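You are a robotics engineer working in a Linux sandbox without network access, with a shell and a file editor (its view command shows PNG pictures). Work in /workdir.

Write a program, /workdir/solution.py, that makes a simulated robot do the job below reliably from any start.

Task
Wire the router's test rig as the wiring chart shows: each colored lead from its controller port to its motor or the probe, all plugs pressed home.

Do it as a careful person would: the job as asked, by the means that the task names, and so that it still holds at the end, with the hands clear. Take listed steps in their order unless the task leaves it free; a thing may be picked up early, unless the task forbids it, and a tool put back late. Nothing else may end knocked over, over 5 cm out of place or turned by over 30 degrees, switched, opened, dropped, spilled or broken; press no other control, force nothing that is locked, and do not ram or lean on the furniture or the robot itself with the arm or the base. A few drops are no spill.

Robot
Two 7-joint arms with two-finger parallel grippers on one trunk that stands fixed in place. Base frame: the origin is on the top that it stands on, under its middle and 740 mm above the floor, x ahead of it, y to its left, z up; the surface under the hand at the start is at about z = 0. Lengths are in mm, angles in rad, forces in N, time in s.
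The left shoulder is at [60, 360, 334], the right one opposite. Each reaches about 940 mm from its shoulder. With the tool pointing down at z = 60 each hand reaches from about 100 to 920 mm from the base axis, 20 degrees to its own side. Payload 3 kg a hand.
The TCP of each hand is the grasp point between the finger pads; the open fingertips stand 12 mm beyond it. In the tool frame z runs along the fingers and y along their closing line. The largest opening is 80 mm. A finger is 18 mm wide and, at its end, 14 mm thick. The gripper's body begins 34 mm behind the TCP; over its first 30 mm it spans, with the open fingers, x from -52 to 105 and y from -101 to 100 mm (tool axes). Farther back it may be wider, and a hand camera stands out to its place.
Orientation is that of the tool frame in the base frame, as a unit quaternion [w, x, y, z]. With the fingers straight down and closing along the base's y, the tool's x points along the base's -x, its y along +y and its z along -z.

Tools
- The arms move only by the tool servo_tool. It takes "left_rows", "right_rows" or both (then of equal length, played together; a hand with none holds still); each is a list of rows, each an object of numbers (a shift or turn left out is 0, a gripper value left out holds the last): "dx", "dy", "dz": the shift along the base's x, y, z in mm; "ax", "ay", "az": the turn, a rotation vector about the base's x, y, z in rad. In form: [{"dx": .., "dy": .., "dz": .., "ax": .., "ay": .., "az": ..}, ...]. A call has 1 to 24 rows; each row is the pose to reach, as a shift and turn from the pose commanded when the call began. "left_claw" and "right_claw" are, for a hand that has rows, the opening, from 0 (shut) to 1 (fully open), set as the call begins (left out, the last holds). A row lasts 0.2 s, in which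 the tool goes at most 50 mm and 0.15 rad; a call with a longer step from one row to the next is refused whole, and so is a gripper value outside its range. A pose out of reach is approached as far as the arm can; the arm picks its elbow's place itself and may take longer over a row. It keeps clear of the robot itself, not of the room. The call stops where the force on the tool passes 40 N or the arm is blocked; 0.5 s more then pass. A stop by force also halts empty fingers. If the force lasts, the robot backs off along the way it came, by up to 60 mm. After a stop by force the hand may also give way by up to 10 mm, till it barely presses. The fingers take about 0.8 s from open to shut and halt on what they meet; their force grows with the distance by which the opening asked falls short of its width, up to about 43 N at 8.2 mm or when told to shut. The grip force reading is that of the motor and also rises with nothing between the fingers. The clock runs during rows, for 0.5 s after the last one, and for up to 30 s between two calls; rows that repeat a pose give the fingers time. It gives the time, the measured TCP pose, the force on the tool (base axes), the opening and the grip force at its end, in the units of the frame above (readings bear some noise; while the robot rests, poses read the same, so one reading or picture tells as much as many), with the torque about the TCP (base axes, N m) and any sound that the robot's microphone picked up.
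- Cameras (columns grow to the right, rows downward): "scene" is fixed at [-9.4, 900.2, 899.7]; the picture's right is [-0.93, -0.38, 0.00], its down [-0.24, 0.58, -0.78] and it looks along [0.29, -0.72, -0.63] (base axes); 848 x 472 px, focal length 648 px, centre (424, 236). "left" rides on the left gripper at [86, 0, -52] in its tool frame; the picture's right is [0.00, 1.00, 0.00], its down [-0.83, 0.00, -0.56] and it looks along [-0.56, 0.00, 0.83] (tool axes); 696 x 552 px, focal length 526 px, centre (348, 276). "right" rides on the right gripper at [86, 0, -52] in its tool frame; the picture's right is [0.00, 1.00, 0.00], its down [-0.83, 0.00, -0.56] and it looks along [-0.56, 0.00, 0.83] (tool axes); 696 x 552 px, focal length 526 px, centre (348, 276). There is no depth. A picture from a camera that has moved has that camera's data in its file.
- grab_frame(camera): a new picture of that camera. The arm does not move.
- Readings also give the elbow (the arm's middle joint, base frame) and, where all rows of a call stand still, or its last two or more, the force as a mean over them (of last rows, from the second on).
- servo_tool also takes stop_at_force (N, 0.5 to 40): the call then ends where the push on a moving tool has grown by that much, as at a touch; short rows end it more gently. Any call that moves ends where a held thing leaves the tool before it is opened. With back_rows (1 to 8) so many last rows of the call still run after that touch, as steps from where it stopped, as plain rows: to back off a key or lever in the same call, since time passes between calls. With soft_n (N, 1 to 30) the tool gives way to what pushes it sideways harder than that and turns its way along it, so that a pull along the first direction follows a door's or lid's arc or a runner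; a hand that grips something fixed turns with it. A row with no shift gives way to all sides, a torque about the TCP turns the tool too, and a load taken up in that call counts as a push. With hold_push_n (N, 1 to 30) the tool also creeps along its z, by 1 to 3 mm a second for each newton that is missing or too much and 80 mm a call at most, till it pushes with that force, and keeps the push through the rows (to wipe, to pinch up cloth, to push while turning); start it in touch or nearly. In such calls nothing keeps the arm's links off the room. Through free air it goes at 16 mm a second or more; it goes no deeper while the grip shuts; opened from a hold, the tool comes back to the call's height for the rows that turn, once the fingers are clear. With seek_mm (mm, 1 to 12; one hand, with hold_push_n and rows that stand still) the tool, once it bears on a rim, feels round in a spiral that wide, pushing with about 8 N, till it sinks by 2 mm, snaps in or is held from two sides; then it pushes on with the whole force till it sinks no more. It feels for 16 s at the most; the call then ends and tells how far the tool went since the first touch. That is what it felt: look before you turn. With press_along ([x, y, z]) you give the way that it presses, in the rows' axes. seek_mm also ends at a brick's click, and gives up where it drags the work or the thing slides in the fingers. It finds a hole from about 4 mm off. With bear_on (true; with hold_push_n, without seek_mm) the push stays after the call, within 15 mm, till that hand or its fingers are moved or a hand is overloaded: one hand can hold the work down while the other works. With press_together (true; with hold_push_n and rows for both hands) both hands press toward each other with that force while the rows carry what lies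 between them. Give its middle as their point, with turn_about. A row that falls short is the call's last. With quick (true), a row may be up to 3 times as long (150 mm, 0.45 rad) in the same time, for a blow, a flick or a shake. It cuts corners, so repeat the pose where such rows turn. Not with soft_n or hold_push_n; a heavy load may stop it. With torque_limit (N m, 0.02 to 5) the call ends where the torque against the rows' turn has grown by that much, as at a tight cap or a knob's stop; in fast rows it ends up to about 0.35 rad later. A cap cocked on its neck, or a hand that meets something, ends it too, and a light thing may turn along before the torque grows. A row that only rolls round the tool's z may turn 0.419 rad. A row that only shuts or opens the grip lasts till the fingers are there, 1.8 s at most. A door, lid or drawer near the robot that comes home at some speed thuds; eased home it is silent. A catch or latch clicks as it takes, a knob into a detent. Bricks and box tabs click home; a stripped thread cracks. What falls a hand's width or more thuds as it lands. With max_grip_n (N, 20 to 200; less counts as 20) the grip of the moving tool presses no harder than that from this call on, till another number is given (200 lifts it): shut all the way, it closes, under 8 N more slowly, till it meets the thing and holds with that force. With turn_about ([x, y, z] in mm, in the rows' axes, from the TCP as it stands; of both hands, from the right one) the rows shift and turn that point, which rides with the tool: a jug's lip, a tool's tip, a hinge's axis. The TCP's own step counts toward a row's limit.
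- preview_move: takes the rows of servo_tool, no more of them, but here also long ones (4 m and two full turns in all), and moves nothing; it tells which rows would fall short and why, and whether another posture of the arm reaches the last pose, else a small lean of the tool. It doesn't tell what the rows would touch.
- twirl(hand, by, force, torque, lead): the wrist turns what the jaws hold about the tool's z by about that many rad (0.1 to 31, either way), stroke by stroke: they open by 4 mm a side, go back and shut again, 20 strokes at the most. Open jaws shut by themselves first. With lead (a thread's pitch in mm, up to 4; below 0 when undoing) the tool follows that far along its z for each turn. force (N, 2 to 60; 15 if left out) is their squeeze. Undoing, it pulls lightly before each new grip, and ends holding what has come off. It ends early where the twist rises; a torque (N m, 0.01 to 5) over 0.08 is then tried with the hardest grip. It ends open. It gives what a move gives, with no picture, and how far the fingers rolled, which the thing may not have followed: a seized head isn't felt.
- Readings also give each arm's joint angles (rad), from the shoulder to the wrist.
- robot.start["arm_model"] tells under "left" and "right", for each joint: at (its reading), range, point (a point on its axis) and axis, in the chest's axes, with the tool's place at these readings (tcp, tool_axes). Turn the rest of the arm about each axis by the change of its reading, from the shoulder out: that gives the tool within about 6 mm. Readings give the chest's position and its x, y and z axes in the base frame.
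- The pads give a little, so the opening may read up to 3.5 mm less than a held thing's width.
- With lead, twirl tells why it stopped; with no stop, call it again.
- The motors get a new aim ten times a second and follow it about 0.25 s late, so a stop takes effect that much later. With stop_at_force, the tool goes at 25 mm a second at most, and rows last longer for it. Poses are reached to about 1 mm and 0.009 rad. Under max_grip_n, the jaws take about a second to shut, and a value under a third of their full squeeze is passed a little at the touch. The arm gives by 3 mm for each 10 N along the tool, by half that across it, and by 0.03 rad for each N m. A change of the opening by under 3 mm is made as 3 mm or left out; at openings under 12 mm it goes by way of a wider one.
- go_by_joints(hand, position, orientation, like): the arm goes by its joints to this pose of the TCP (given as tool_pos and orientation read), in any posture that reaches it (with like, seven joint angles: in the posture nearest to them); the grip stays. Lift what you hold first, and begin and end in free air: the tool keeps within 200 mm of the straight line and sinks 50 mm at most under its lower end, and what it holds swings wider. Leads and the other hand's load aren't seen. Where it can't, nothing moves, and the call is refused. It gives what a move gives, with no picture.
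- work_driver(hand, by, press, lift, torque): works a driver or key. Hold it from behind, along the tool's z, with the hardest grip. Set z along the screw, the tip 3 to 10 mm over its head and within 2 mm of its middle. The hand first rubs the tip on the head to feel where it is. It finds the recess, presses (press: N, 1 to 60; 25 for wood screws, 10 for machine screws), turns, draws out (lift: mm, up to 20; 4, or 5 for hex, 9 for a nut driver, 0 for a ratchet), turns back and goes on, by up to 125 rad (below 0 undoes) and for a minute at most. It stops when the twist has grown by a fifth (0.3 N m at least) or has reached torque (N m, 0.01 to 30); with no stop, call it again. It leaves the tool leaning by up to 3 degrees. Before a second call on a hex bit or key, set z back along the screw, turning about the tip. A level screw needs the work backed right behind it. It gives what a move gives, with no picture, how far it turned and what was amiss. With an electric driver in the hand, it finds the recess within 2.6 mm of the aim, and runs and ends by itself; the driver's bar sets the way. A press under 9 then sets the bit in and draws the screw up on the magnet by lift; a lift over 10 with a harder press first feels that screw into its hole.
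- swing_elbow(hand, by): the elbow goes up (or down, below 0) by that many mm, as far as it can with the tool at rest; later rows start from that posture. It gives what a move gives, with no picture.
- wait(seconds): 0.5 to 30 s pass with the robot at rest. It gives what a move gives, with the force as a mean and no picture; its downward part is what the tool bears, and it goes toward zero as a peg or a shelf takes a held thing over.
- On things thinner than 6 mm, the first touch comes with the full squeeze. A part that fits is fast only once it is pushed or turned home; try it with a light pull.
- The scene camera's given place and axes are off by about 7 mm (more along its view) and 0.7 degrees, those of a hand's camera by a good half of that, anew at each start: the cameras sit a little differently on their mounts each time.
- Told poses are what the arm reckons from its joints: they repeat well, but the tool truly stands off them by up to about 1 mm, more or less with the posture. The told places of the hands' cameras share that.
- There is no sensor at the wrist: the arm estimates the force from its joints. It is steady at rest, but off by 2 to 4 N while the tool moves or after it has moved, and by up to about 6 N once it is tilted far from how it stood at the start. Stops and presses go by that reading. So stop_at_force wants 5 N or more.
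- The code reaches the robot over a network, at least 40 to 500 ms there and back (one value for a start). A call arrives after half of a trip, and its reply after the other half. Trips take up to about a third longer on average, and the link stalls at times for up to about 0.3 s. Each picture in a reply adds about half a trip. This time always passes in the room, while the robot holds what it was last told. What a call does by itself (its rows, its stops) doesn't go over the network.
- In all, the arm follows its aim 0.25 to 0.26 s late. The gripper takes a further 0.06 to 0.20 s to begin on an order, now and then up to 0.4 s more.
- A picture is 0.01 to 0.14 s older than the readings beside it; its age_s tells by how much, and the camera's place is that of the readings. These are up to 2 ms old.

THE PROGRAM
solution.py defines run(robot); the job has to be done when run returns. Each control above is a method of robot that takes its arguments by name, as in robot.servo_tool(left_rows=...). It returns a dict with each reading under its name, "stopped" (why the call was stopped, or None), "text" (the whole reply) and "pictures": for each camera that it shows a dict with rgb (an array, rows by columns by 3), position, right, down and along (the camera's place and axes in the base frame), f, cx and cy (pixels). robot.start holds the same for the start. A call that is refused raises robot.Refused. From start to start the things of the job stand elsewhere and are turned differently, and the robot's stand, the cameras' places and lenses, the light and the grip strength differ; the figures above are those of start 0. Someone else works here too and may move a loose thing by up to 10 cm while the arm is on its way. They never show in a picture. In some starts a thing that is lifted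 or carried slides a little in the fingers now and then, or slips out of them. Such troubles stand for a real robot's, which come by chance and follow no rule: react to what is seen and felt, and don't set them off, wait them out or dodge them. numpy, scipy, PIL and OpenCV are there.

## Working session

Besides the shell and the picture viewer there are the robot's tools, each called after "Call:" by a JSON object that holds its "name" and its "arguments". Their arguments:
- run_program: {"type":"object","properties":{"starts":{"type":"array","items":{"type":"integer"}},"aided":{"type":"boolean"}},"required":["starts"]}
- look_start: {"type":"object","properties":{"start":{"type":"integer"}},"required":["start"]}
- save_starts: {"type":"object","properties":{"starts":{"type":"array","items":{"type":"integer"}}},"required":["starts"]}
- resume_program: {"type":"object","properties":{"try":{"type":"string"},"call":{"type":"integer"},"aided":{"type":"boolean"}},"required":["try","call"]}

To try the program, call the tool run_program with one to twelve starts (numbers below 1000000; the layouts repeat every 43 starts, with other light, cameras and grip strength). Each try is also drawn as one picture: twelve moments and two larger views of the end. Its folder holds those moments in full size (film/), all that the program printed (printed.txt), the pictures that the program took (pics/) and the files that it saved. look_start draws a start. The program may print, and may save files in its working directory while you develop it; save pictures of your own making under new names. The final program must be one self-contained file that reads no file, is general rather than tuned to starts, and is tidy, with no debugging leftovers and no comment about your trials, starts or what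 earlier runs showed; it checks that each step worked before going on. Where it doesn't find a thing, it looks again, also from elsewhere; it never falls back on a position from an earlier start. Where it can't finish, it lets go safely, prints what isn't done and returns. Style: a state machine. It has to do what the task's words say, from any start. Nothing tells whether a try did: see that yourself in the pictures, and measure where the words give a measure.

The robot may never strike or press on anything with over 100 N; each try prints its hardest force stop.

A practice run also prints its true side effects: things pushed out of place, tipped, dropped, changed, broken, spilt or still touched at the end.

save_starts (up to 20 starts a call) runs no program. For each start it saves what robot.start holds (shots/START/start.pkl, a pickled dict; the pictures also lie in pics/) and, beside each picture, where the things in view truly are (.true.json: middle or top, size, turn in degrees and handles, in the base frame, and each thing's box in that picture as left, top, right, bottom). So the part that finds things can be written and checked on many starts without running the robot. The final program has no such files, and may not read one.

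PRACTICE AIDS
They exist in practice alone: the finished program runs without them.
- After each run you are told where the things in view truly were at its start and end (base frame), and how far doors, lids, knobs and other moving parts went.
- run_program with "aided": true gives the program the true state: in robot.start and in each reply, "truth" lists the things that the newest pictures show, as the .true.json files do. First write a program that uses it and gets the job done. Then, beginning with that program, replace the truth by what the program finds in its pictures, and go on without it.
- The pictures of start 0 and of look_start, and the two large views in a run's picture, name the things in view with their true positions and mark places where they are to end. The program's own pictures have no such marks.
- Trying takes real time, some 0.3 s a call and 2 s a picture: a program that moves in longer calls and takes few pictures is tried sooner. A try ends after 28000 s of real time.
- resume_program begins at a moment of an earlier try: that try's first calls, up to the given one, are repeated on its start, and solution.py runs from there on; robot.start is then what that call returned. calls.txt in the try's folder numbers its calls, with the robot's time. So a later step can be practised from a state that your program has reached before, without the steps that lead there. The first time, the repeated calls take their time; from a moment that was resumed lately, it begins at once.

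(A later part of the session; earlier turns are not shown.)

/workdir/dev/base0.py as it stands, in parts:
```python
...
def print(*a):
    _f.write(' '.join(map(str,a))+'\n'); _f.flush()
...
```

```bash
cd /workdir/dev; cat src/d_plugs.py
```

```text
# ---------------------------------------------------------------- the leads

def rings(*sections):
    """Points round the x axis, for each (x, radius)."""
    circle = level(np.linspace(0, 2 * np.pi, 24, endpoint=False))[:, :2]
    return np.array([[x, *(radius * spoke)] for x, radius in sections for spoke in circle])


def box(low, high, radius=0.0):
    """Points that span a box with rounded edges."""
    spokes = unit(np.array([s for s in itertools.product((0, 1, 2), repeat=3) if sum(s) == 2]))
    middle, half = np.add(high, low) / 2, np.subtract(high, low) / 2
    return np.unique([middle + np.array(signs) * (half - radius + radius * spoke)
                      for signs in itertools.product((1, -1), repeat=3) for spoke in spokes], axis=0)


FLAT_BODY = box(-BODY / 2, BODY / 2, 2.0)
ROUND_BODY = rings((-16, 7.42), (16, 7.42))
FLAT_NOSE = box([16, -7.25, -4.25], [NOSE_TIP - 1, 7.25, 4.25])
ROUND_NOSE = rings((16, 2.7), (23, 2.7), (25, 1.5))
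TAIL = rings((-16, 4.7), (-28, 3.2))
FOOTPRINT = np.array([[x, y, 7.5] for x in np.arange(-27.5, 26, 2.5) for y in np.arange(-10, 11, 2.5)
                      if abs(x) < 17 or abs(y) < 6])


@dataclass(eq=False)
class Plug:
    """A plug's pose: its x points to the nose, its z away from the side that it lies on.

    A flat plug is `on_edge` if that is a narrow side, and `covered` if another cable runs over it.
    """
    color: str
    centre: np.ndarray
    axes: np.ndarray
    on_edge: bool = False
    covered: bool = False
    score: float = 0.0

    @property
    def is_round(self):
        return self.color == ROUND_PLUGS

    @property
    def width(self):
        return BODY[2] if self.is_round or self.on_edge else BODY[1]

    @property
    def height(self):
        return BODY[1] if self.on_edge else BODY[2]

    @property
    def heading(self):
        return np.arctan2(self.axes[1, 0], self.axes[0, 0])

    @property
    def pitch(self):
        return -np.arcsin(self.axes[2, 0])

    @property
    def body(self):
        return self.place(ROUND_BODY if self.is_round else FLAT_BODY[:, [0, 2, 1]] if self.on_edge else FLAT_BODY)

    @property
    def nose(self):
        return self.place(ROUND_NOSE if self.is_round else FLAT_NOSE[:, [0, 2, 1]] if self.on_edge else FLAT_NOSE)

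    def place(self, points):
        return self.centre + np.asarray(points) @ self.axes.T

    def seen_from(self, position, axes):
        """The plug's pose in the frame of a tool."""
        return replace(self, centre=(self.centre - position) @ axes, axes=axes.T @ self.axes)

    def carried_to(self, position, axes):
        """The other way round: where the held plug is when the tool is at that pose."""
        return replace(self, centre=position + axes @ self.centre, axes=axes @ self.axes)

    def moved(self, change):
        """Shifted and turned by `change`, which counts along and about the plug's own axes."""
        return replace(self, centre=self.place(change[:3]), axes=self.axes @ Rotation.from_rotvec(change[3:]).as_matrix())


def lying(color, point, heading, on_edge=False):
    return Plug(color, np.array([point[0], point[1], BODY[1 if on_edge else 2] / 2]), turn(UP, heading), on_edge)


def hull_of(view, points):
    pixels = view.project(points)
    return pixels[cv2.convexHull(pixels.astype(np.float32), returnPoints=False)[:, 0]]


def outside_hull(hull, pixels):
    """How far the pixels lie outside a convex outline (below zero inside it)."""
    normals = unit((np.roll(hull, -1, 0) - hull)[:, ::-1] * [1, -1])
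    return (pixels @ normals.T - (hull * normals).sum(1)).max(1)


def outside_color(view, plug, pixels):
    """The same for the patch in which the plug shows its color: its body less the nose or tail in front of it."""
    distance = outside_hull(hull_of(view, plug.body), pixels)
    ahead = (view.position - plug.centre) @ plug.axes[:, 0]
    if abs(ahead) > BODY[0] / 2:
        cover = plug.nose if ahead > 0 else plug.place(TAIL)
        distance = np.maximum(distance, -outside_hull(hull_of(view, cover), pixels))
    return distance


def color_share(view, plug, mask=None):
    """The share of that patch which does show the color, or else which lies in `mask`."""
    hull = hull_of(view, plug.body)
    pixels = np.stack(np.meshgrid(*np.linspace(hull.min(0), hull.max(0), 24).T), -1).reshape(-1, 2)
    pixels = pixels[(outside_color(view, plug, pixels) < 0) & view.holds(pixels)]
    return sample(view.masks[plug.color] if mask is None else mask, pixels, 0).mean() if len(pixels) > 30 else 0.0


def color_edges(view, guess, wanted):
    """Pixels on the outline of the plug's color, near where `guess` would show and `wanted` holds."""
    mask = view.masks[guess.color]
    contours = cv2.findContours(mask, cv2.RETR_LIST, cv2.CHAIN_APPROX_NONE)[0]
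    pixels = np.vstack([np.zeros((0, 1, 2)), *contours])[:, 0] + 0.5
    near = outside_hull(hull_of(view, guess.body), pixels) < 8 * view.scale(guess.centre)
    pixels = pixels[view.holds(pixels, 4) & near & wanted(pixels)]
    pixels = pixels[::1 + len(pixels) // 160]
    soft = cv2.GaussianBlur(mask.astype(np.float32), (0, 0), 1.5)
    normals = unit(1e-9 + np.stack([sample(soft, pixels - d) - sample(soft, pixels + d) for d in np.eye(2)], -1))
    chroma = view.chroma * cv2.dilate(mask, np.ones((7, 7), np.uint8)) * (mask | (view.any_color == 0))
    return pixels + falling_edges(chroma, pixels, normals, 2)[:, None] * normals


def is_bulky(view, plug, pixels):
    """Whether the pixels lie at a patch of the plug's color that is too thick for a cable."""
    scale = view.scale(plug.centre)
    core = cv2.distanceTransform(view.masks[plug.color], cv2.DIST_L2, 5) > 3.4 * scale
    return sample(cv2.distanceTransform((~core).astype(np.uint8), cv2.DIST_L2, 5), pixels) < 6.5 * scale


def is_beside(view, points, pixels):
    return outside_hull(hull_of(view, points), pixels) > 0


def fit_plug(view, guess, slack, wanted):
    """Fit the plug to the `wanted` part of its color's outline; `slack` tells how far it may be from `guess`."""
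    pixels, scale = color_edges(view, guess, wanted), view.scale(guess.centre)
    if len(pixels) < 30:
        return replace(guess, score=0.0)
    fits = []
    for tolerances in (np.geomspace(2.0, 0.2, 12), np.geomspace(0.5, 0.2, 8)):
        plug = guess.moved(robust_fit(lambda change: outside_color(view, guess.moved(change), pixels) / scale,
                                      slack, tolerances, 40 / len(pixels)))
        misfit = np.abs(outside_color(view, plug, pixels))
        on_outline = np.sum(misfit < 0.6 + 0.3 * scale) / (np.sum(misfit < 1 + 3 * scale) + 5)
        plug.score = color_share(view, plug) * on_outline
        fits.append(plug)
        if plug.score > 0.75:
            break
    return max(fits, key=lambda fit: fit.score)


def tail_evidence(view, plug):
    """How clearly the black tail, and then the cable, leave the plug's back end: from 0 to 1."""
    tail = view.project(plug.place([[x, y, 2] for x in (-21, -23, -25) for y in (-1, 1)]))
    cable = view.project(plug.place([[x, y, z] for x in (-33, -37) for y in (-3, 0, 3) for z in (0, -3)]))
    nose = view.project(plug.place([[x, 0, 2] for x in (21, 23, 25)]))
    dark = [np.clip(1.3 - 2 * sample(view.brightness, p), 0, 1) * (1 - sample(view.any_color, p, 0))
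            for p in (tail, nose)]
    wired = min(1.0, 3 * sample(view.masks[plug.color], cable, 0).mean())
    return dark[0].mean() * (0.5 + 0.5 * wired) - 0.3 * dark[1].mean() + 0.1 * wired


def find_plugs(view, color, allowed, slack):
    """The loose plugs of one color. They are the patches too thick for a cable, in the `allowed` pixels."""
    mask = view.masks[color] & allowed
    mask |= cv2.morphologyEx(mask, cv2.MORPH_CLOSE, np.ones((13, 13), np.uint8)) & view.any_color
    pixels = np.column_stack([columns, rows]) + 0.5
    depth = (view.at_height(pixels, BODY[2] / 2) - view.position) @ view.axes[:, 2]
    thick = np.zeros_like(mask)
    thick[rows, columns] = cv2.distanceTransform(mask, cv2.DIST_L2, 5)[rows, columns] * depth / view.focal > 5.3
    count, _, _, middles = cv2.connectedComponentsWithStats(thick)
    plugs = []
    for middle in middles[1:count]:
        fits = []
        for on_edge in (False, True):
            point = view.at_height(middle + 0.5, BODY[1 if on_edge else 2] / 2)
            guess = max((lying(color, point, h, on_edge) for h in np.linspace(-np.pi, np.pi, 36, endpoint=False)),
                        key=lambda p: tail_evidence(view, p) + color_share(view, p))
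            fits.append(fit_plug(view, guess, slack, partial(is_bulky, view, guess)))
            if guess.is_round or fits[0].score > 0.88:
                break
        doubt = np.interp(view.scale(point), [1.5, 2.5], [0.24, 0.08])
        plug = max(fits, key=lambda fit: fit.score - doubt * fit.on_edge)
        plug.score *= np.clip(0.2 + 1.6 * tail_evidence(view, plug), 0, 1)
        plug.covered = color_share(view, plug, view.any_color - view.masks[color]) > 0.06
        plugs.append(plug)
    return [plug for plug in plugs if plug.score > 0.15]


def find_crossings(view, color):
    """Where other leads run over this one, so that its color is broken off: pairs of their color and a point."""
    _, pieces, sizes, _ = cv2.connectedComponentsWithStats(view.masks[color])
    pieces = np.where(sizes[pieces, cv2.CC_STAT_AREA] > 25, pieces, 0).astype(np.uint16)
    window = np.ones((31, 31), np.uint8)
    between_two = cv2.dilate(pieces, window) > cv2.erode(pieces - 1, window).astype(int) + 1
    return [(other, view.at_height(pixel, CABLE)) for other in TINTS if other != color
            for pixel in cv2.connectedComponentsWithStats(view.masks[other] * between_two)[3][1:]]


def on_cable(view, color, point):
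    """Where the cable truly is that shows at this point of the table: the higher it arches, the thicker it looks."""
    sight = np.array([*point[:2], CABLE / 2]) - view.position
    window = view.project(view.position + sight) + np.mgrid[-12:13, -12:13].T
    thickness = 2 * sample(cv2.distanceTransform(view.masks[color], cv2.DIST_L2, 5), window, 0).max()
    on_table = CABLE * view.focal / (sight @ view.axes[:, 2])
    return view.position + sight * np.clip(on_table / (thickness + 1e-6), 0.65, 1)


def depth_in_socket(view, seated):
    """How much deeper than `seated` a plug appears to sit, or None if there is none."""
    front = seated.place(box([12, -14, -9], [40, 14, 9]))
    plug = fit_plug(view, seated.moved([-3, 0, 0, 0, 0, 0]), SEATED_SLACK,
                    lambda pixels: is_bulky(view, seated, pixels) & is_beside(view, front, pixels))
    return (plug.centre - seated.centre) @ seated.axes[:, 0] if plug.score > 0.4 else None


def fit_held(view, expected):
    """The plug as it is seen between the fingers."""
    cable = expected.place(box([-60, -6, -3], [-25, 6, 6]))
    return fit_plug(view, expected, HELD_SLACK, partial(is_beside, view, cable))


class Scene:
    """The loose plugs and points on the cables that some views show on the table."""

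    def __init__(self, views, rig, slack):
        self.rig = rig
        self.crossings = {color: [hit for view in views for hit in find_crossings(view, color)] for color in TINTS}
        found, points = [], {color: [] for color in TINTS}
        for view in views:
            rows, columns = np.nonzero(view.any_color)
            spots = view.at_height(np.column_stack([columns, rows]) + 0.5, CABLE / 2)
            local = rig.local(spots)
            allowed = np.zeros_like(view.any_color)
            allowed[rows, columns] = (~rig.hides(view.position, spots) & (spots[:, 0] > 40)
                                      & (local[:, 0] < BOARD_DEPTH - 20) & (np.abs(spots[:, 1]) < 720))
            plugs = [plug for color in TINTS for plug in find_plugs(view, color, allowed, slack)]
            for plug in plugs:
                plug.score *= 1.0 if view.shows(plug.place([[30, 0, 0], [-40, 0, 0]])).all() else 0.5
                outline = hull_of(view, plug.centre + 1.2 * (plug.body - plug.centre))
                own = cv2.fillConvexPoly(np.zeros_like(allowed), outline.astype(np.int32), 1) & view.masks[plug.color]
                allowed[own > 0] = 0
            found += [plug for plug in plugs if rig.local(plug.centre)[0] < 20 or rig.clearance([plug.centre]) > 0]
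            for color in TINTS:
                points[color].append(spots[(view.masks[color] & allowed)[rows, columns] > 0])
        self.cables = {color: np.unique(np.round(np.vstack(p) / 2.5), axis=0) * 2.5 for color, p in points.items()}
        self.plugs, wanted = [], Counter(socket.color for socket in rig.sockets if not socket.filled)
        for plug in sorted(found, key=lambda p: -p.score):
            same = self.of(plug.color)
            if len(same) < wanted[plug.color] and all(np.linalg.norm(p.centre - plug.centre) > 22 for p in same):
                self.plugs.append(plug)
        self.missing = [color for color in TINTS if len(self.of(color)) < wanted[color]]

    def of(self, color):
        return [plug for plug in self.plugs if plug.color == color]

    def refine(self, view, point):
        """Take over what a closer view shows round that point. From its side, a plug on edge looks like a flat one."""
        def close(places):
            return np.linalg.norm((places - point)[..., :2], axis=-1) < 45

        near = Scene([view], self.rig, NEAR_SLACK)
        for plug in near.plugs:
            from_side = abs(unit((plug.centre - view.position)[:2]) @ plug.axes[:2, 0]) < 0.5
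            if from_side and plug.centre[2] > BODY[2] / 2 + 0.7:
                plug.on_edge |= any(old.on_edge and np.linalg.norm(old.centre - plug.centre) < 15
                                    for old in self.of(plug.color))
        self.plugs = ([plug for plug in self.plugs if not close(plug.centre)]
                      + [plug for plug in near.plugs if close(plug.centre)])
        for color, points in self.cables.items():
            self.cables[color] = np.vstack([points[~close(points)], near.cables[color][close(near.cables[color])]])

    def tops(self, color):
        """How high each point of a cable reaches: it rises toward the sockets that it hangs from."""
        tops = np.full(len(self.cables[color]), CABLE)
        for socket in self.rig.plugged(color):
            distance = np.linalg.norm(self.cables[color] - socket.point, axis=1)
            tops = np.maximum(tops, np.interp(distance, [80, 185], [SOCKET_HEIGHT, CABLE]))
        return tops

    def obstacles(self, plug, but_cable=False):
        """Points on all else that lies about; their z is the height of its top."""
        parts = []
        for color, points in self.cables.items():
            distance = np.linalg.norm(points - plug.centre, axis=1)
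            tops = np.maximum(self.tops(color), (plug.covered & (distance < 40)) * (plug.height + CABLE))
            wanted = np.full(len(points), True) if color != plug.color else (distance > 48) & (not but_cable)
            parts.append(np.column_stack([points[:, :2], tops])[wanted])
        parts += [other.place(FOOTPRINT) for other in self.plugs
                  if other.color != plug.color or np.linalg.norm(other.centre - plug.centre) > 22]
        return np.vstack(parts)

    def along_cable(self, color, start):
        """The cable's points and how far along it each is from `start`; stretches of it may be hidden."""
        points = np.vstack([start, self.cables[color]])
        tree = KDTree(points[:, :2])
        near, far = (tree.sparse_distance_matrix(tree, gap, output_type="coo_matrix").tocsr() for gap in (15, 110))
        distance = dijkstra(near.maximum(minimum_spanning_tree(far)), directed=False, indices=0)
        return points[np.isfinite(distance)][1:], distance[np.isfinite(distance)][1:]

    def from_known_end(self, color):
        """The same from the end of a lead that is known, when its other plug is out of sight."""
        points = self.cables[color]
        known = [*(plug.place([-30, 0, 0]) for plug in self.of(color)), *self.rig.tethers(color), points.mean(0)]
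        return self.along_cable(color, points[np.argmin(np.linalg.norm(points - known[0], axis=1))])

    def unseen_plug(self, color):
        """A guess at a plug that is out of sight: beyond the last that shows of its cable, or behind the rig."""
        points, lengths = self.from_known_end(color)
        last = points[np.argmax(lengths)]
        way = unit(last - points[lengths > lengths.max() - 60].mean(0) + 1e-6)
        unseen = np.clip(LEAD_SPAN - 60 - lengths.max(), 30, 300)
        if unseen > 90 and self.rig.clearance([last + 35 * self.rig.axes[:, 0]]) < 0:
            way = self.rig.axes[:, 0]
        return replace(lying(color, last + unseen * way, np.arctan2(way[1], way[0])), covered=True)

    def unseen_plugs(self):
        return [self.unseen_plug(color) for color in self.missing if len(self.cables[color])]

    def cable_at(self, color, point):
        """The cable's middle and heading at that point, or None where it is not one straight strand."""
        near = self.cables[color][np.linalg.norm(self.cables[color][:, :2] - point[:2], axis=1) < 15]
        if len(near) < 12:
            return None
        _, spread, ways = np.linalg.svd(near[:, :2] - near[:, :2].mean(0), full_matrices=False)
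        return (near.mean(0), np.arctan2(ways[0, 1], ways[0, 0])) if spread[1] < 0.42 * spread[0] else None
```

```bash
cd /workdir/dev; cat src/e_arm.py
```

```text
# ---------------------------------------------------------------- arms

# How far the arm is kept unfolded on a route, in the order in which these are tried.
SPANS = (290, 340, 245)


@cache
def hand_shape(opening):
    palm = [(x * half, y * 101, z) for half, z in ((22, -34), (32, -52), (32, -80))
            for x in np.linspace(-1, 1, 9) for y in np.linspace(-1, 1, 19) if 1 in (abs(x), abs(y))]
    fittings = [(x, y, z) for y in (-26, 0, 26)
                for x, z in ((-52, -45), (-53, -62), (-53, -82), (-50, -105), (60, -56), (92, -49), (105, -66))]
    fingers = [(x, side * (opening / 2 + y), z) for x in (-9, 9) for side in (-1, 1)
               for y, z in ((0, 12.5), (15, 12.5), (20, -6), (26, -25))]
    return np.array(palm + fittings + fingers)


def hand_points(pose, opening):
    """Points on the outside of the hand, at the pose and on the way down to it."""
    points = pose[0] + hand_shape(opening) @ pose[1].T
    return np.vstack([points + rise * UP for rise in (0, 14, 28)])


class Arm:
    """One arm: straight moves through waypoints, each a (position, axes) pair, and its camera."""

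    def __init__(self, robot, hand):
        self.robot, self.hand, self.side = robot, hand, HANDS[hand]
        self.rig = None
        self.home = (np.array([415.0, 375.0 * self.side, 380.0]),
                     turn([1, 0, 0], -0.34 * self.side) @ tool_axes(0, 0.25))
        self.aside = np.array([400.0, 620.0 * self.side, 400.0]), tool_axes(0.65 * self.side, 0.1)
        self.home_joints = np.array([0.3, -0.85, -0.4, 2.7, 0.0, 1.0, -3.15])
        self.shoulder = (np.array(robot.start["chest position"])
                         + np.array(robot.start["chest axes"]).T @ robot.start["arm_model"][hand]["point"][1])
        self.note(robot.start)

    def note(self, reply, aim=None):
        """Take over a reply's readings. Rows count from `self.aim`, the pose last commanded."""
        self.reply = reply
        w, x, y, z = reply[f"{self.hand}_orientation"]
        self.position = np.array(reply[f"{self.hand}_tool_pos"])
        self.axes = Rotation.from_quat([x, y, z, w]).as_matrix()
        self.force = np.array(reply[f"{self.hand}_contact_force"])
        self.width = reply[f"{self.hand}_grip_width"]
        self.joints = np.array(reply[f"{self.hand}_joint angles"])
        self.aim = aim if aim is not None and self.is_at(aim, 1.3, 0.012) else (self.position, self.axes)

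    def is_at(self, pose, shift, angle):
        return (np.linalg.norm(self.position - pose[0]) < shift
                and np.linalg.norm(rotvec(self.axes @ pose[1].T)) < angle)

    def row(self, pose):
        values = np.concatenate([pose[0] - self.aim[0], rotvec(pose[1] @ self.aim[1].T)])
        return dict(zip(("dx", "dy", "dz", "ax", "ay", "az"), values.tolist()))

    def outward_heading(self, axes):
        """The tool's heading, counted toward the arm's own side and on round the back, as the wrist can turn."""
        return wrap(self.side * np.arctan2(axes[1, 0], axes[0, 0]) - 1.1) + 1.1

    def swing(self, first, last):
        """How far the hand turns about the vertical from one pose to another."""
        return self.side * (self.outward_heading(last[1]) - self.outward_heading(first[1]))

    def between(self, first, last, share):
        """The pose part of the way from one pose to another."""
        swing = self.swing(first, last)
        tilt = rotvec(first[1].T @ turn(UP, -swing) @ last[1])
        return (first[0] + share * (last[0] - first[0]),
                turn(UP, share * swing) @ first[1] @ Rotation.from_rotvec(share * tilt).as_matrix())

    def steps(self, waypoints, stride):
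        poses = []
        for first, last in zip([self.aim, *waypoints], waypoints):
            angle = 2 * np.linalg.norm(rotvec(self.between(first, last, 0.5)[1] @ first[1].T))
            count = int(np.ceil(max(np.linalg.norm(last[0] - first[0]) / stride, angle / 0.135, 0.5)))
            poses += [self.between(first, last, step / count) for step in range(1, count + 1)]
        return poses

    def span(self, pose):
        """How far the arm is unfolded at the pose, and the way from the shoulder to the wrist."""
        out = pose[0] - WRIST * pose[1][:, 2] - self.shoulder
        return np.hypot(np.hypot(*out[:2]) - 88, out[2]), out

    def unfolded(self, pose, least):
        """The pose with the wrist leant and shifted outward till the arm spans `least`, and clear of the rig."""
        span, out = self.span(pose)
        if span >= least:
            return pose
        outward, tilt = unit(out * [1, 1, 0]), min((least - span) / WRIST, 0.4)
        position = pose[0] + (least - span - WRIST * tilt) * outward
        axes = turn(np.cross(UP, outward), tilt) @ pose[1]
        while self.rig.clearance(hand_points((position, axes), self.width)) < 20:
            position = position + 10 * UP
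        return position, axes

    def route(self, stops, least):
        """Waypoints along the stops that bend round the shoulder where the arm would fold too far."""
        poses = [self.between(first, last, share) for first, last in zip(stops, stops[1:]) for share in (0, 1 / 3, 2 / 3)]
        return [self.unfolded(pose, least) for pose in poses + [stops[-1]]] + [stops[-1]]

    def servo(self, poses, opening=None, **options):
        if opening is not None:
            options[f"{self.hand}_claw"] = opening / 80
        self.note(self.robot.servo_tool(**{f"{self.hand}_rows": [self.row(p) for p in poses]}, **options), poses[-1])

    @property
    def hindered(self):
        return bool(self.reply["stopped"]) or any("out of reach" in key for key in self.reply)

    def move(self, waypoints, stride=45.0, **options):
        """Returns whether the arm got through unhindered."""
        poses = self.steps(waypoints, stride)
        while poses:
            part, poses = poses[:20], poses[20:]
            self.servo(part, **options)
            if self.hindered:
                return False
            if poses:
                self.aim = part[-1]
        return True

    def shift(self, offset, **options):
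        return self.move([(self.aim[0] + offset, self.aim[1])], **options)

    def touch_down(self, pose):
        """Go down to the pose gently. A stop counts as a touch only if a force remains or if it comes again."""
        for _ in range(3):
            self.aim, height = (self.position, self.axes), self.position[2]
            self.move([raised(pose, (height + pose[0][2]) / 2), pose], stride=2.7, stop_at_force=6)
            if self.position[2] < pose[0][2] + 1.5 or self.force[2] > 5 or self.position[2] > height - 1:
                break

    def grip(self, opening):
        self.servo([self.aim], opening)

    def travel(self, stops, stride=45.0, **options):
        """Go through the stops, in free air, by the first route that the arm can follow."""
        route = next(filter(self.can_follow, (self.route([self.aim, *stops], least) for least in SPANS)), None)
        return route is not None and self.move(route, stride, **options)

    def gate(self, pose):
        """The place in the free corridor from which the hand goes down to that pose."""
        return np.array([np.clip(pose[0][0], CORRIDOR, self.home[0][0]), pose[0][1], max(pose[0][2], 190)]), pose[1]

    def climb(self):
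        """Raise the hand by swinging the arm about its shoulder, which works even with the wrist at its end."""
        out, axes = self.position - self.shoulder, self.axes
        swings = [turn(np.cross(out, UP), angle) for angle in np.arange(0, 0.9, 0.1)]
        poses = [(self.shoulder + swing @ out, swing @ axes) for swing in swings]
        self.move([pose for pose in poses if pose[0][2] < 320], stride=25)

    def go_home(self):
        """Up, out into the corridor and home; by the joints if that fails or leaves the arm in an odd posture."""
        for _ in range(3):
            if self.position[2] < CARRY_HEIGHT - 5:
                self.move([raised(self.aim, CARRY_HEIGHT)], stride=20)
            if not self.is_at(self.home, 10, 0.1) and not self.travel([self.gate(self.aim), self.home]):
                self.climb()
            if self.is_at(self.home, 10, 0.1) and np.abs(self.joints - self.home_joints).max() < 0.47:
                return True
            if self.position[2] > 200 and self.go_by_joints(self.home, self.home_joints):
                return True
        return self.is_at(self.home, 60, 0.4)

    def ease(self, pose):
        """Roughly how far the pose lies inside the arm's reach and away from the other arm's foot (mm)."""
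        position, axes = pose
        span, out = self.span(pose)
        heading = self.outward_heading(axes)
        roll = heading - self.side * np.arctan2(out[1], out[0])
        apart = np.linalg.norm(([position, self.shoulder + out] - self.shoulder * [1, -1, 1])[:, :2], axis=1).min()
        return min(span - 190, 700 - span, apart - 195, 150 * min(roll + 0.45, 5.0 - roll, heading + 1.5, 3.8 - heading))

    def strain(self, pose):
        """What speaks against a pose that the arm can just reach, or only folded up."""
        ease = self.ease(pose)
        return max(0, 20 - ease) + max(0, 80 - ease) / 15 + max(0, 305 - self.span(pose)[0]) / 6

    def can_follow(self, waypoints):
        try:
            reply = self.robot.preview_move(**{f"{self.hand}_rows": [self.row(p) for p in waypoints]})
        except self.robot.Refused:
            return False
        return "fall short" not in reply["text"]

    def go_by_joints(self, pose, like):
        x, y, z, w = Rotation.from_matrix(pose[1]).as_quat().tolist()
        try:
            self.note(self.robot.go_by_joints(hand=self.hand, position=pose[0].tolist(), orientation=[w, x, y, z],
                                              like=[float(j) for j in like]), pose)
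        except self.robot.Refused:
            return False
        return self.is_at(pose, 10, 0.1)

    def look(self):
        view = View(self.robot.grab_frame(camera=self.hand)["pictures"][self.hand])
        return view.corrected(self.rig.mounts[self.hand]) if self.rig else view


def move_together(robot, goals):
    """Move both arms at once, each straight to its pose."""
    count = max(len(arm.steps([pose], 45.0)) for arm, pose in goals)
    starts = [arm.aim for arm, _ in goals]
    for first in range(0, count, 20):
        shares = np.arange(first + 1, min(first + 20, count) + 1) / count
        paths = [[arm.between(start, pose, share) for share in shares] for start, (arm, pose) in zip(starts, goals)]
        reply = robot.servo_tool(**{f"{arm.hand}_rows": [arm.row(p) for p in path]
                                    for (arm, _), path in zip(goals, paths)})
        for (arm, _), path in zip(goals, paths):
            arm.note(reply, path[-1])
        if any(arm.hindered for arm, _ in goals):
            return False
    return True
```

```bash
cd /workdir/dev; cat src/f_plan.py
```

```text
# ---------------------------------------------------------------- planning

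class Hold(Enum):
    SIDES = auto()
    ENDS = auto()
    CABLE = auto()


@dataclass
class Grasp:
    """A way to take a lead. `plug` is the plug as it will lie once the fingers have shut on it.

    `roll` is the way (1 or -1) in which a plug on edge is to be rolled about its length, or else 0.
    """
    hold: Hold
    arm: Arm
    plug: Plug
    pose: tuple
    opening: float
    width: float
    cost: float
    roll: int = 0

    @property
    def lean(self):
        return np.arcsin(self.pose[1][2, 0])

    @property
    def lifted(self):
        return raised(self.pose, CARRY_HEIGHT)

    @property
    def held(self):
        """The plug in the tool's frame: the fingers draw it to their middle."""
        held = self.plug.seen_from(*self.pose)
        return replace(held, centre=held.centre * [1, 0, 1])

    def is_like(self, other):
        return ((self.hold, self.arm, self.roll) == (other.hold, other.arm, other.roll)
                and np.trace(self.pose[1] @ other.pose[1].T) > 1 + 2 * np.cos(0.7))


def tool_pose(held, plug):
    """Where the tool is when the plug that it holds as `held` lies as `plug`."""
    axes = plug.axes @ held.axes.T
    return plug.centre - axes @ held.centre, axes


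def crowding(pose, opening, width, obstacles):
    """About how many square cm of other things lie where the fingertips come down and shut."""
    position, axes = pose
    tip = position + 12.5 * axes[:, 2]
    along, across = np.abs((obstacles - tip)[:, :2] @ unit(axes[:2, :2].T).T).T
    under = (along < 11) & (across > width / 2 - 2) & (across < opening / 2 + 17)
    return 0.06 * np.sum(under & (obstacles[:, 2] > tip[2] - 1.5))


def varied(grasps):
    """The grasps, the cheapest first, without those that differ little from a cheaper one."""
    kept = []
    for grasp in sorted(grasps, key=lambda g: g.cost):
        if not any(grasp.is_like(other) and np.linalg.norm(grasp.pose[0] - other.pose[0]) < 45 for other in kept):
            kept.append(grasp)
    return kept


class Planner:
    """Weighs the ways to take each loose plug, and the places to put one down."""

    def __init__(self, arms, rig):
        self.arms, self.rig = arms, rig
        self.tried = []

    def price(self, grasp, obstacles):
        """Add what speaks against the grasp to its cost; returns whether it can be done at all."""
        arm, poses = grasp.arm, (grasp.pose, grasp.lifted)
        if min(map(arm.ease, poses)) < 0 or self.rig.clearance(hand_points(grasp.pose, grasp.opening)) < 2.5:
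            return False
        grasp.cost += (max(map(arm.strain, poses)) + np.linalg.norm(grasp.pose[0] - arm.shoulder) / 150
                       + np.interp(crowding(grasp.pose, grasp.opening, grasp.width, obstacles),
                                   [0, 0.25, 0.7, 5], [0, 12, 65, 110]))
        alike = [old for old in self.tried if old.hold is grasp.hold and old.plug.color == grasp.plug.color]
        repeats = sum(old.arm is arm and np.linalg.norm((old.pose[0] - grasp.pose[0])[:2]) < 35 for old in alike)
        grasp.cost += 3 * len(alike) + 22 * repeats ** 1.7
        return True

    def side_grasps(self, plug, obstacles):
        """Fingers on the plug's sides, the camera over its nose or its tail: the grip that can press it home."""
        grasps = []
        centre = np.array([*plug.centre[:2], max(plug.centre[2], plug.height / 2)])
        pitch = np.clip(plug.pitch, -0.25, 0.15) if centre[2] > plug.height / 2 + 1.5 else 0.0
        gripped = replace(plug, centre=centre, axes=turn(UP, plug.heading) @ turn([0, 1, 0], pitch))
        for arm, back, high in itertools.product(self.arms, (0, 1), (0, 1)):
            axes = turn(UP, plug.heading) @ turn([0, 1, 0], pitch - 0.2) @ tool_axes(back * np.pi, 0)
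            pose = gripped.place([-3, 0, 8.5 + 3.5 * high]), axes
            grasps.append(Grasp(Hold.SIDES, arm, gripped, pose, plug.width + 12, plug.width - PAD_SQUASH,
                                3 * back + high * (12 if plug.is_round else 6)))
        return [grasp for grasp in grasps if self.price(grasp, obstacles)]

    def end_grasps(self, plug, obstacles, ways):
        """Fingers on the body's two ends, over nose and tail: the hand then lies along the rig and fits beside it.

        Each of the `ways` is the hand's lean, its skew to the plug, how far it is set back, and their cost.
        """
        grasps = []
        centre = np.array([*plug.centre[:2], max(plug.centre[2], plug.height / 2)])
        for arm, side, (lean, skew, back, cost) in itertools.product(self.arms, (-1, 1), ways):
            gripped = replace(plug, centre=centre, axes=turn(UP, plug.heading + skew))
            axes = tool_axes(gripped.heading + side * np.pi / 2, lean)
            depth = 10.5 + max(6.0, np.max((gripped.nose - centre) @ axes[:, 2]))
            grasps.append(Grasp(Hold.ENDS, arm, gripped, (centre - axes @ [back, 0, depth], axes), 41.0,
                                BODY[0] - PAD_SQUASH, 30 + cost + 30 * plug.covered))
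        return [grasp for grasp in grasps if self.price(grasp, obstacles)]

    def moving_grasps(self, plug, obstacles):
        """End grasps that move the plug as it lies. A round one slips out of a grip that is much askew."""
        skews = {0: 0, 0.14: 15} if plug.is_round else {0: 0, 0.15: 6, 0.3: 12}
        stances = [(0.28, 3, 0), (0.13, 3, 0), (0.28, 6, 10), (0.5, 3, 12), (0.7, 3, 25)]
        return self.end_grasps(plug, obstacles, [(lean, skew, back, cost + skews[abs(skew)])
                                                 for lean, back, cost in stances
                                                 for skew in {*skews, *np.negative(list(skews))}])

    def rolling_grasps(self, plug, obstacles):
        """End grasps with the hand leant far over, so that leaning it the other way lays a plug on edge flat."""
        grasps = self.end_grasps(plug, obstacles, [(-0.55, 0, 3, 0), (0.82, 0, 3, 0)])
        for grasp in grasps:
            grasp.roll = int(np.sign(-grasp.lean * grasp.pose[1][:, 1] @ plug.axes[:, 0]))
            grasp.cost += 30 * sum(old.roll == grasp.roll and old.plug.color == plug.color for old in self.tried)
        return grasps

    def cable_grasps(self, scene, plug, points, costs):
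        """Fingers on the plug's cable, at any of the points that lies on the table."""
        obstacles = np.vstack([scene.obstacles(plug, but_cable=True), plug.place(FOOTPRINT)])
        grasps = []
        for point, cost in zip(points, costs):
            strand = scene.cable_at(plug.color, point)
            if strand and all(np.linalg.norm(point - socket.point) > 150 for socket in self.rig.plugged(plug.color)):
                for arm, way in itertools.product(self.arms, (0, np.pi)):
                    pose = np.array([*strand[0][:2], PINCH_HEIGHT]), tool_axes(strand[1] + way, 0)
                    grasps.append(Grasp(Hold.CABLE, arm, plug, pose, 22.0, CABLE - PAD_SQUASH, cost))
        return [grasp for grasp in grasps if self.price(grasp, obstacles)]

    def socket_for(self, scene, plug):
        """The free socket on the same side as this end of the lead."""
        rest = [other.centre for other in scene.of(plug.color) if other is not plug] or scene.cables[plug.color]
        way = np.sign(plug.centre[1] - np.mean(rest, axis=0)[1]) if len(rest) else np.sign(plug.heading)
        return max(self.rig.free(plug.color), key=lambda socket: way * socket.point[1])

    def insertion(self, grasp, socket):
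        """The tool's pose that seats the plug so gripped, or None if the grip or the arm does not allow it."""
        if grasp.hold is not Hold.SIDES or grasp.plug.on_edge:
            return None
        pose = tool_pose(grasp.held, self.rig.seated(socket))
        return pose if grasp.arm.ease(pose) > 0 and abs(grasp.arm.swing(grasp.pose, pose)) < 3.5 else None

    def inserting_grasps(self, plug, socket, obstacles):
        """The side grasps, those that can seat the plug apart from those that can only move it."""
        seating, moving = [], []
        for grasp in self.side_grasps(plug, obstacles):
            pose = self.insertion(grasp, socket)
            grasp.cost += grasp.arm.strain(pose) / 2 if pose else 32
            (seating if pose else moving).append(grasp)
        return seating, moving

    def plug_grasps(self, plug, socket, obstacles):
        """All ways to take the plug itself."""
        grasps = [*itertools.chain(*self.inserting_grasps(plug, socket, obstacles)), *self.moving_grasps(plug, obstacles)]
        for grasp in grasps:
            grasp.cost += 35 * plug.on_edge
        return grasps + (self.rolling_grasps(plug, obstacles) if plug.on_edge else [])

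    def drag_grasps(self, scene, plug):
        points, lengths = scene.along_cable(plug.color, plug.place([-30, 0, 0]))
        some = np.flatnonzero((lengths > 20) & (lengths < 340))[::6]
        return self.cable_grasps(scene, plug, points[some], self.pinch_cost(plug) + lengths[some] / 12)

    def fetch_grasps(self, scene, plug):
        """Ways to bring a plug that is out of sight into the open, by its cable."""
        points, lengths = scene.from_known_end(plug.color)
        if self.needs_hauling(plug):
            some = np.flatnonzero((lengths > 15) & (lengths < 160))[::6]
        else:
            lengths = lengths.max() - lengths
            some = np.flatnonzero(lengths < 250)[::6]
        return self.cable_grasps(scene, plug, points[some], self.pinch_cost(plug) + lengths[some] / 12)

    def pinch_cost(self, plug):
        return 10 if self.needs_hauling(plug) else 70 + 35 * plug.on_edge

    def needs_hauling(self, plug):
        """Whether this is an unseen plug behind the rig, whose lead is free to be lifted as a whole."""
        return plug.score == 0 and self.rig.local(plug.centre)[0] > 0 and not self.rig.plugged(plug.color)

    def exposure(self, point):
        """From 0 to 1, how likely a plug at that point is to be buried under the loops before the controller."""
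        return np.interp(abs(point[1] - self.rig.controller[1]), [100, 250], [1, 0])

    def burying(self, plug, socket):
        """What it costs that this plug comes to lie under the socket's cable, or even under its plug."""
        x, y, _ = self.rig.local(plug.centre) - self.rig.local(socket.point)
        return (100 * np.interp(abs(y), [60, 130], [1, 0]) * np.interp(-x, [180, 280], [1, 0])
                + 150 * (abs(y) < 55 and -100 < x < 0))

    def hooking(self, scene, plug, socket, post):
        """What it costs to take the plug to its socket while its cable runs under the one that hangs from `post`.

        Taken past that cable it hooks round it, and even beside it it must curl tightly.
        """
        points = self.rig.local(scene.cables[plug.color]) - self.rig.local(post.point)
        under = np.interp(-points[np.abs(points[:, 1]) < 15, 0].max(initial=-LEAD_SPAN), [130, 260], [1, 0])
        start, end = self.rig.local([plug.centre, socket.point])[:, 1] - self.rig.local(post.point)[1]
        if start * end > 0:
            return 40 * under * (abs(end) < 70 and not plug.is_round)
        return under * (10 if not socket.on_controller else 35 if plug.is_round and post.on_controller else 100)

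    def pinning(self, scene, plug, other):
        """What it costs that lifting the plug would throw aside the other one, whose cable lies across its own."""
        crossings = [point for color, point in scene.crossings[plug.color] if color == other.color]
        points, lengths = scene.along_cable(plug.color, plug.place([-30, 0, 0]))
        costs = [0]
        for crossing in crossings:
            along = lengths[np.linalg.norm(points - crossing, axis=1) < 25].min(initial=LEAD_SPAN)
            lifted = 6 if self.needs_hauling(plug) else np.interp(along, [130, 330], [1, 0])
            costs.append(80 * lifted * np.interp(np.linalg.norm(other.centre - crossing), [180, 380], [1, 0]))
        return max(costs)

    def harm(self, scene, plug, socket, other, its_socket):
        """What it costs to plug in one end while the other is still loose.

        Its cable may bury another lead's plug. A curl in it may stand its own flat plug on edge.
        """
        if other.color != plug.color:
            return (self.burying(other, socket) + self.hooking(scene, other, its_socket, socket)
                    + self.pinning(scene, plug, other))
        if self.needs_hauling(other):
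            return 1000
        if not socket.on_controller:
            return 30 + self.towing(scene, plug, socket.point, LEAD_SPAN - 100)
        posts = [post for post in self.rig.sockets if post.filled and post.on_controller and not plug.is_round]
        return 0.6 * sum(self.hooking(scene, plug, socket, post) for post in posts)

    def haste(self, scene, ends):
        """For each (plug, socket), how much more harm the best order of work does if it has to begin with that one."""
        @cache
        def first(i, rest):
            return harms[i, list(rest)].sum() + min((first(j, rest - {j}) for j in rest), default=0)

        harms = np.array([[0 if end is other else self.harm(scene, *end, *other) for other in ends] for end in ends])
        totals = [first(i, frozenset(range(len(ends))) - {i}) for i in range(len(ends))]
        return [total - min(totals) for total in totals]

    def choices(self, scene):
        """Grasps, each with the socket that its plug is meant for and the tool's goals, the best first."""
        def weigh(option):
            goals = self.goals(scene, *option)
            best = next(goals, None)
            return best and (0.7 * max(0, best[0] - 25), (*option, itertools.chain([best], goals)))

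        unseen = scene.unseen_plugs()
        ends = [(plug, self.socket_for(scene, plug)) for plug in scene.plugs + unseen]
        options = []
        for (plug, socket), haste in zip(ends, self.haste(scene, ends)):
            if plug in unseen:
                grasps = self.fetch_grasps(scene, plug)
            else:
                grasps = self.plug_grasps(plug, socket, scene.obstacles(plug)) + self.drag_grasps(scene, plug)
            options += [(grasp.cost + haste + 300 * socket.unplugs, (grasp, socket)) for grasp in varied(grasps)]
        return (choice for _, choice in best_first(options, weigh))

    def in_the_way(self, scene):
        """The socket whose plug most hinders a loose one, by burying it or by holding its lead fast."""
        def hindrance(socket):
            return max((self.burying(plug, socket) + (socket.color == plug.color) * (60 + 100 * plug.on_edge)
                        for plug in scene.plugs + scene.unseen_plugs()), default=0)

        sockets = [socket for socket in self.rig.sockets if socket.filled and socket.unplugs < 2 and hindrance(socket)]
        return max(sockets, key=lambda socket: hindrance(socket) / (1 + 3 * socket.unplugs), default=None)

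    def like(self, scene, grasp, socket):
        """The grasps that differ little from this one, as things lie in the scene."""
        if grasp.hold is Hold.CABLE:
            points = scene.cables[grasp.plug.color]
            offsets = np.linalg.norm((points - grasp.pose[0])[:, :2], axis=1)
            some = np.flatnonzero(offsets < 32)[::3]
            grasps = self.cable_grasps(scene, grasp.plug, points[some], self.pinch_cost(grasp.plug) - 15 + offsets[some] / 2)
        else:
            grasps = [g for plug in scene.of(grasp.plug.color) if np.linalg.norm(plug.centre - grasp.plug.centre) < 30
                      for g in self.plug_grasps(plug, socket, scene.obstacles(plug))]
        return [g for g in grasps if g.is_like(grasp) and g.cost < grasp.cost + 28]

    def lookout(self, grasp):
        """The pose over a grasp from which the camera sees what is to be gripped, past the rig's edge."""
        axes = leant(grasp.pose[1], np.clip(grasp.lean, 0, 0.28) - grasp.lean)
        position = np.array([*grasp.pose[0][:2], CARRY_HEIGHT + 5])
        wanted = grasp.pose[0][None] if grasp.hold is Hold.CABLE else grasp.plug.body
        for _ in range(8):
            if not self.rig.hides(position + axes @ CAMERA + 20 * self.rig.axes[:, 0], wanted).any():
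                break
            position = position - 12 * self.rig.axes[:, 0]
        return position, axes

    def place_cost(self, plug, socket, obstacles):
        """How hard the next step would be if a plug lay like this: to insert it, or to roll it flat."""
        grasps = self.rolling_grasps(plug, obstacles) if plug.on_edge else self.inserting_grasps(plug, socket, obstacles)[0]
        offsets = np.abs((obstacles - plug.centre)[:, :2] @ plug.axes[:2, :2])
        crowd = np.exp(-np.maximum(offsets - [30, 14], 0).max(1) / 8) * obstacles[:, 2] / CABLE
        return min((grasp.cost for grasp in grasps), default=200) + 4 * np.sqrt(crowd.sum())

    def towing(self, scene, plug, point, length):
        """What it costs to take the lead to `point`, holding it `length` from its other end.

        If that end is plugged in, the cable must stay slack. If it is loose, it should not be drawn to the middle.
        """
        cost = sum(2 * max(0, np.linalg.norm(point - end) + 110 - length) for end in self.rig.tethers(plug.color))
        for other in scene.of(plug.color):
            if np.linalg.norm(other.centre - plug.centre) > 30 and np.linalg.norm(other.centre - point) > length:
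                towed = point + length * unit(other.centre - point)
                cost += 130 * max(0, self.exposure(towed) - self.exposure(other.centre))
        return cost

    def laying_pose(self, grasp, held, target):
        """The tool's pose that lays the held plug on the table where `target` is, and what that costs."""
        if grasp.roll:
            changes = [(-np.sign(grasp.lean) * (1.4 - less), 100 * less) for less in (0, 0.13, 0.26)]
        else:
            changes = [(-less, 15 * less) for less in ((0, 0.17, 0.32) if grasp.hold is Hold.ENDS else (0,))]
        for change, cost in changes:
            axes = leant(tool_pose(held, target)[1], change)
            plug = held.carried_to(np.zeros(3), axes)
            pose = np.array([*(target.centre - plug.centre)[:2], -plug.body[:, 2].min()]), axes
            if (min(grasp.arm.ease(pose), grasp.arm.ease(raised(pose, 70))) > 3
                    and abs(grasp.arm.swing(grasp.pose, pose)) < np.pi
                    and self.rig.clearance(hand_points(pose, grasp.opening)) > 5):
                return pose, cost + grasp.arm.strain(raised(pose, 70))
        return None, 0

    def resting_poses(self, scene, grasp, held, socket):
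        """Poses that lay the held plug down in a free place and in line with its springy cable, with their costs."""
        def weigh(point):
            heading = np.arctan2(*(point - anchor)[1::-1])
            pose, cost = self.laying_pose(grasp, held, lying(plug.color, point, heading))
            back = point + 8 * unit(plug.centre - point + 1e-6)
            sprung = (lying(plug.color, back, heading + swing, plug.on_edge and not grasp.roll) for swing in (-0.25, 0.25))
            return pose and (cost + np.mean([self.place_cost(lain, socket, obstacles) for lain in sprung]), pose)

        plug = grasp.plug
        obstacles = scene.obstacles(plug, but_cable=True)
        points, lengths = scene.along_cable(plug.color, plug.place([-30, 0, 0]))
        anchor = points[np.argmin(np.abs(lengths - 170))] if lengths.max(initial=0) > 100 else plug.place([-200, 0, 0])
        options = []
        for x, dy in itertools.product(np.arange(-232, -99, 12), np.arange(-200, 201, 25)):
            point = np.array([self.rig.origin[0] + x, plug.centre[1] + dy, BODY[2] / 2])
            pushed = np.linalg.norm(plug.centre - anchor) - np.linalg.norm(point - anchor)
            options.append((np.linalg.norm(point - plug.centre) / 20 + abs(x + 150) / 10 + max(0, pushed) / 3
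                            + self.towing(scene, plug, point, LEAD_SPAN), point))
        return best_first(options, weigh)

    def drag_goals(self, scene, grasp, socket):
        """Poses to take the held cable to, so that the plug that trails behind is easy to grip, with their costs."""
        def weigh(goal):
            way = np.linspace(start + 10 * UP, goal, 16)
            if any(grasp.arm.ease((point + 25 * UP, axes)) < 0
                   or self.rig.clearance(hand_points((point, axes), grasp.opening)) < 2 for point in way[::-3]):
                return None
            end = plug.centre[:2]
            for point in way[:, :2]:
                end = point + min(trail, np.linalg.norm(end - point)) * unit(end - point)
            target = lying(plug.color, end, np.arctan2(*(end - goal[:2])[::-1]), plug.on_edge)
            cost = (np.mean([self.place_cost(target.moved([lag, 0, 0, 0, 0, 0]), socket, obstacles) for lag in (0, 30)])
                    + 100 * (np.linalg.norm(target.centre - plug.centre) < 40)
                    + 2 * max(0, self.rig.local(target.centre)[0] + 30)
                    + 200 * self.rig.under_cables(way[2:]).any())
            return cost, (goal, axes)

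        plug, (start, axes) = grasp.plug, grasp.pose
        obstacles = scene.obstacles(plug, but_cable=True)
        trail = np.linalg.norm((plug.centre - start)[:2])
        leash = LEAD_SPAN - trail
        for tether in self.rig.tethers(plug.color):
            points, lengths = scene.along_cable(plug.color, tether)
            offsets = np.linalg.norm((points - start)[:, :2], axis=1)
            leash = min(leash, 90 + lengths[offsets < 20].max(initial=np.linalg.norm(start - tether) + 30))
        goals = [np.array([self.rig.origin[0] + x, start[1] + dy, 20.0])
                 for x, dy in itertools.product(np.arange(-255, -94, 32), np.arange(-360, 361, 30))]
        return best_first([(np.linalg.norm(goal - start) / 15 + self.towing(scene, plug, goal, leash), goal)
                           for goal in goals], weigh)

    def hauling_goals(self, grasp):
        """Poses from which the held lead hangs free, over the place where its far end is to lie, with their costs."""
        (_, y, _), axes = grasp.pose
        way = np.sign(self.rig.controller[1] - y)
        for span in range(480, 200, -20):
            pose = np.array([self.rig.origin[0] - 140, y + way * span, LEAD_SPAN + 20]), axes
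            if grasp.arm.ease(pose) > 20:
                yield (480 - span) / 5, pose

    def goals(self, scene, grasp, socket):
        """Where the tool may go with what it grips, and what that costs, the best first."""
        if self.needs_hauling(grasp.plug):
            return self.hauling_goals(grasp)
        if grasp.hold is Hold.CABLE:
            return self.drag_goals(scene, grasp, socket)
        pose = self.insertion(grasp, socket)
        return iter([(0, pose)]) if pose else self.resting_poses(scene, grasp, grasp.held, socket)
```

```bash
cd /workdir/dev; awk 'length > 120 {print FILENAME": "FNR": "length": "$0}' src/*.py; cat build.sh; cat > unused.py <<'EOF'
import ast,re,sys
src=open('/tmp/pure.py').read()
tree=ast.parse(src)
names=set()
for n in ast.walk(tree):
    if isinstance(n,(ast.FunctionDef,ast.ClassDef)): names.add(n.name)
    if isinstance(n,ast.Name) and isinstance(n.ctx,ast.Store): names.add(n.id)
    if isinstance(n,ast.Attribute) and isinstance(n.ctx,ast.Store): names.add(n.attr)
    if isinstance(n,ast.alias): names.add(n.asname or n.name)
    if isinstance(n,ast.arg): names.add(n.arg)
for nm in sorted(names):
    if len(re.findall(r'\b'+re.escape(nm)+r'\b',src))<2: print(nm)
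# locals stored but never loaded
for f in ast.walk(tree):
    if isinstance(f,ast.FunctionDef):
        st={n.id for n in ast.walk(f) if isinstance(n,ast.Name) and isinstance(n.ctx,ast.Store)}|{a.arg for a in f.args.args}
        ld={n.id for n in ast.walk(f) if isinstance(n,ast.Name) and isinstance(n.ctx,ast.Load)}
        u=st-ld-{'_','self'}
        if u: print(f.name,u)
EOF
cat src/*.py > /tmp/pure.py; python3 unused.py; cat ed.py
```

```text
src/b_camera.py: 70: 121:         masks = {color: (np.abs((hue - middle + 180) % 360 - 180) < spread) & (saturation > least) & (self.chroma > 0.09)
src/d_plugs.py: 80: 122:         return replace(self, centre=self.place(change[:3]), axes=self.axes @ Rotation.from_rotvec(change[3:]).as_matrix())
src/e_arm.py: 99: 122:         poses = [self.between(first, last, share) for first, last in zip(stops, stops[1:]) for share in (0, 1 / 3, 2 / 3)]
src/e_arm.py: 173: 121:         return min(span - 190, 700 - span, apart - 195, 150 * min(roll + 0.45, 5.0 - roll, heading + 1.5, 3.8 - heading))
src/f_plan.py: 167: 122:         grasps = [*itertools.chain(*self.inserting_grasps(plug, socket, obstacles)), *self.moving_grasps(plug, obstacles)]
src/f_plan.py: 285: 125:             grasps = self.cable_grasps(scene, grasp.plug, points[some], self.pinch_cost(grasp.plug) - 15 + offsets[some] / 2)
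src/f_plan.py: 304: 124:         grasps = self.rolling_grasps(plug, obstacles) if plug.on_edge else self.inserting_grasps(plug, socket, obstacles)[0]
src/f_plan.py: 343: 123:             sprung = (lying(plug.color, back, heading + swing, plug.on_edge and not grasp.roll) for swing in (-0.25, 0.25))
#!/bin/bash
cd /workdir
cat dev/src/*.py > dev/core.py
if [ -n "$1" ]; then cat dev/core.py dev/devlog.py dev/tail_$1.py > solution.py; else cp dev/core.py solution.py; fi
python3 -m py_compile solution.py && echo built $(wc -l < solution.py)
carry
clear_way
drag
give_up
haul
inspect
locate_rig
measure
pull_out
read_chart
release
reseat
search
set_down
survey
withdraw
def edit(name, *pairs):
    p='/workdir/dev/src/'+name; s=open(p).read()
    for old,new in pairs:
        if isinstance(old,tuple):
            a=s.index(old[0]); b=s.index(old[1],a) if old[1] else len(s); s=s[:a]+new+s[b:]
        else:
            assert s.count(old)==1,(name,old,s.count(old)); s=s.replace(old,new)
    open(p,'w').write(s)
```

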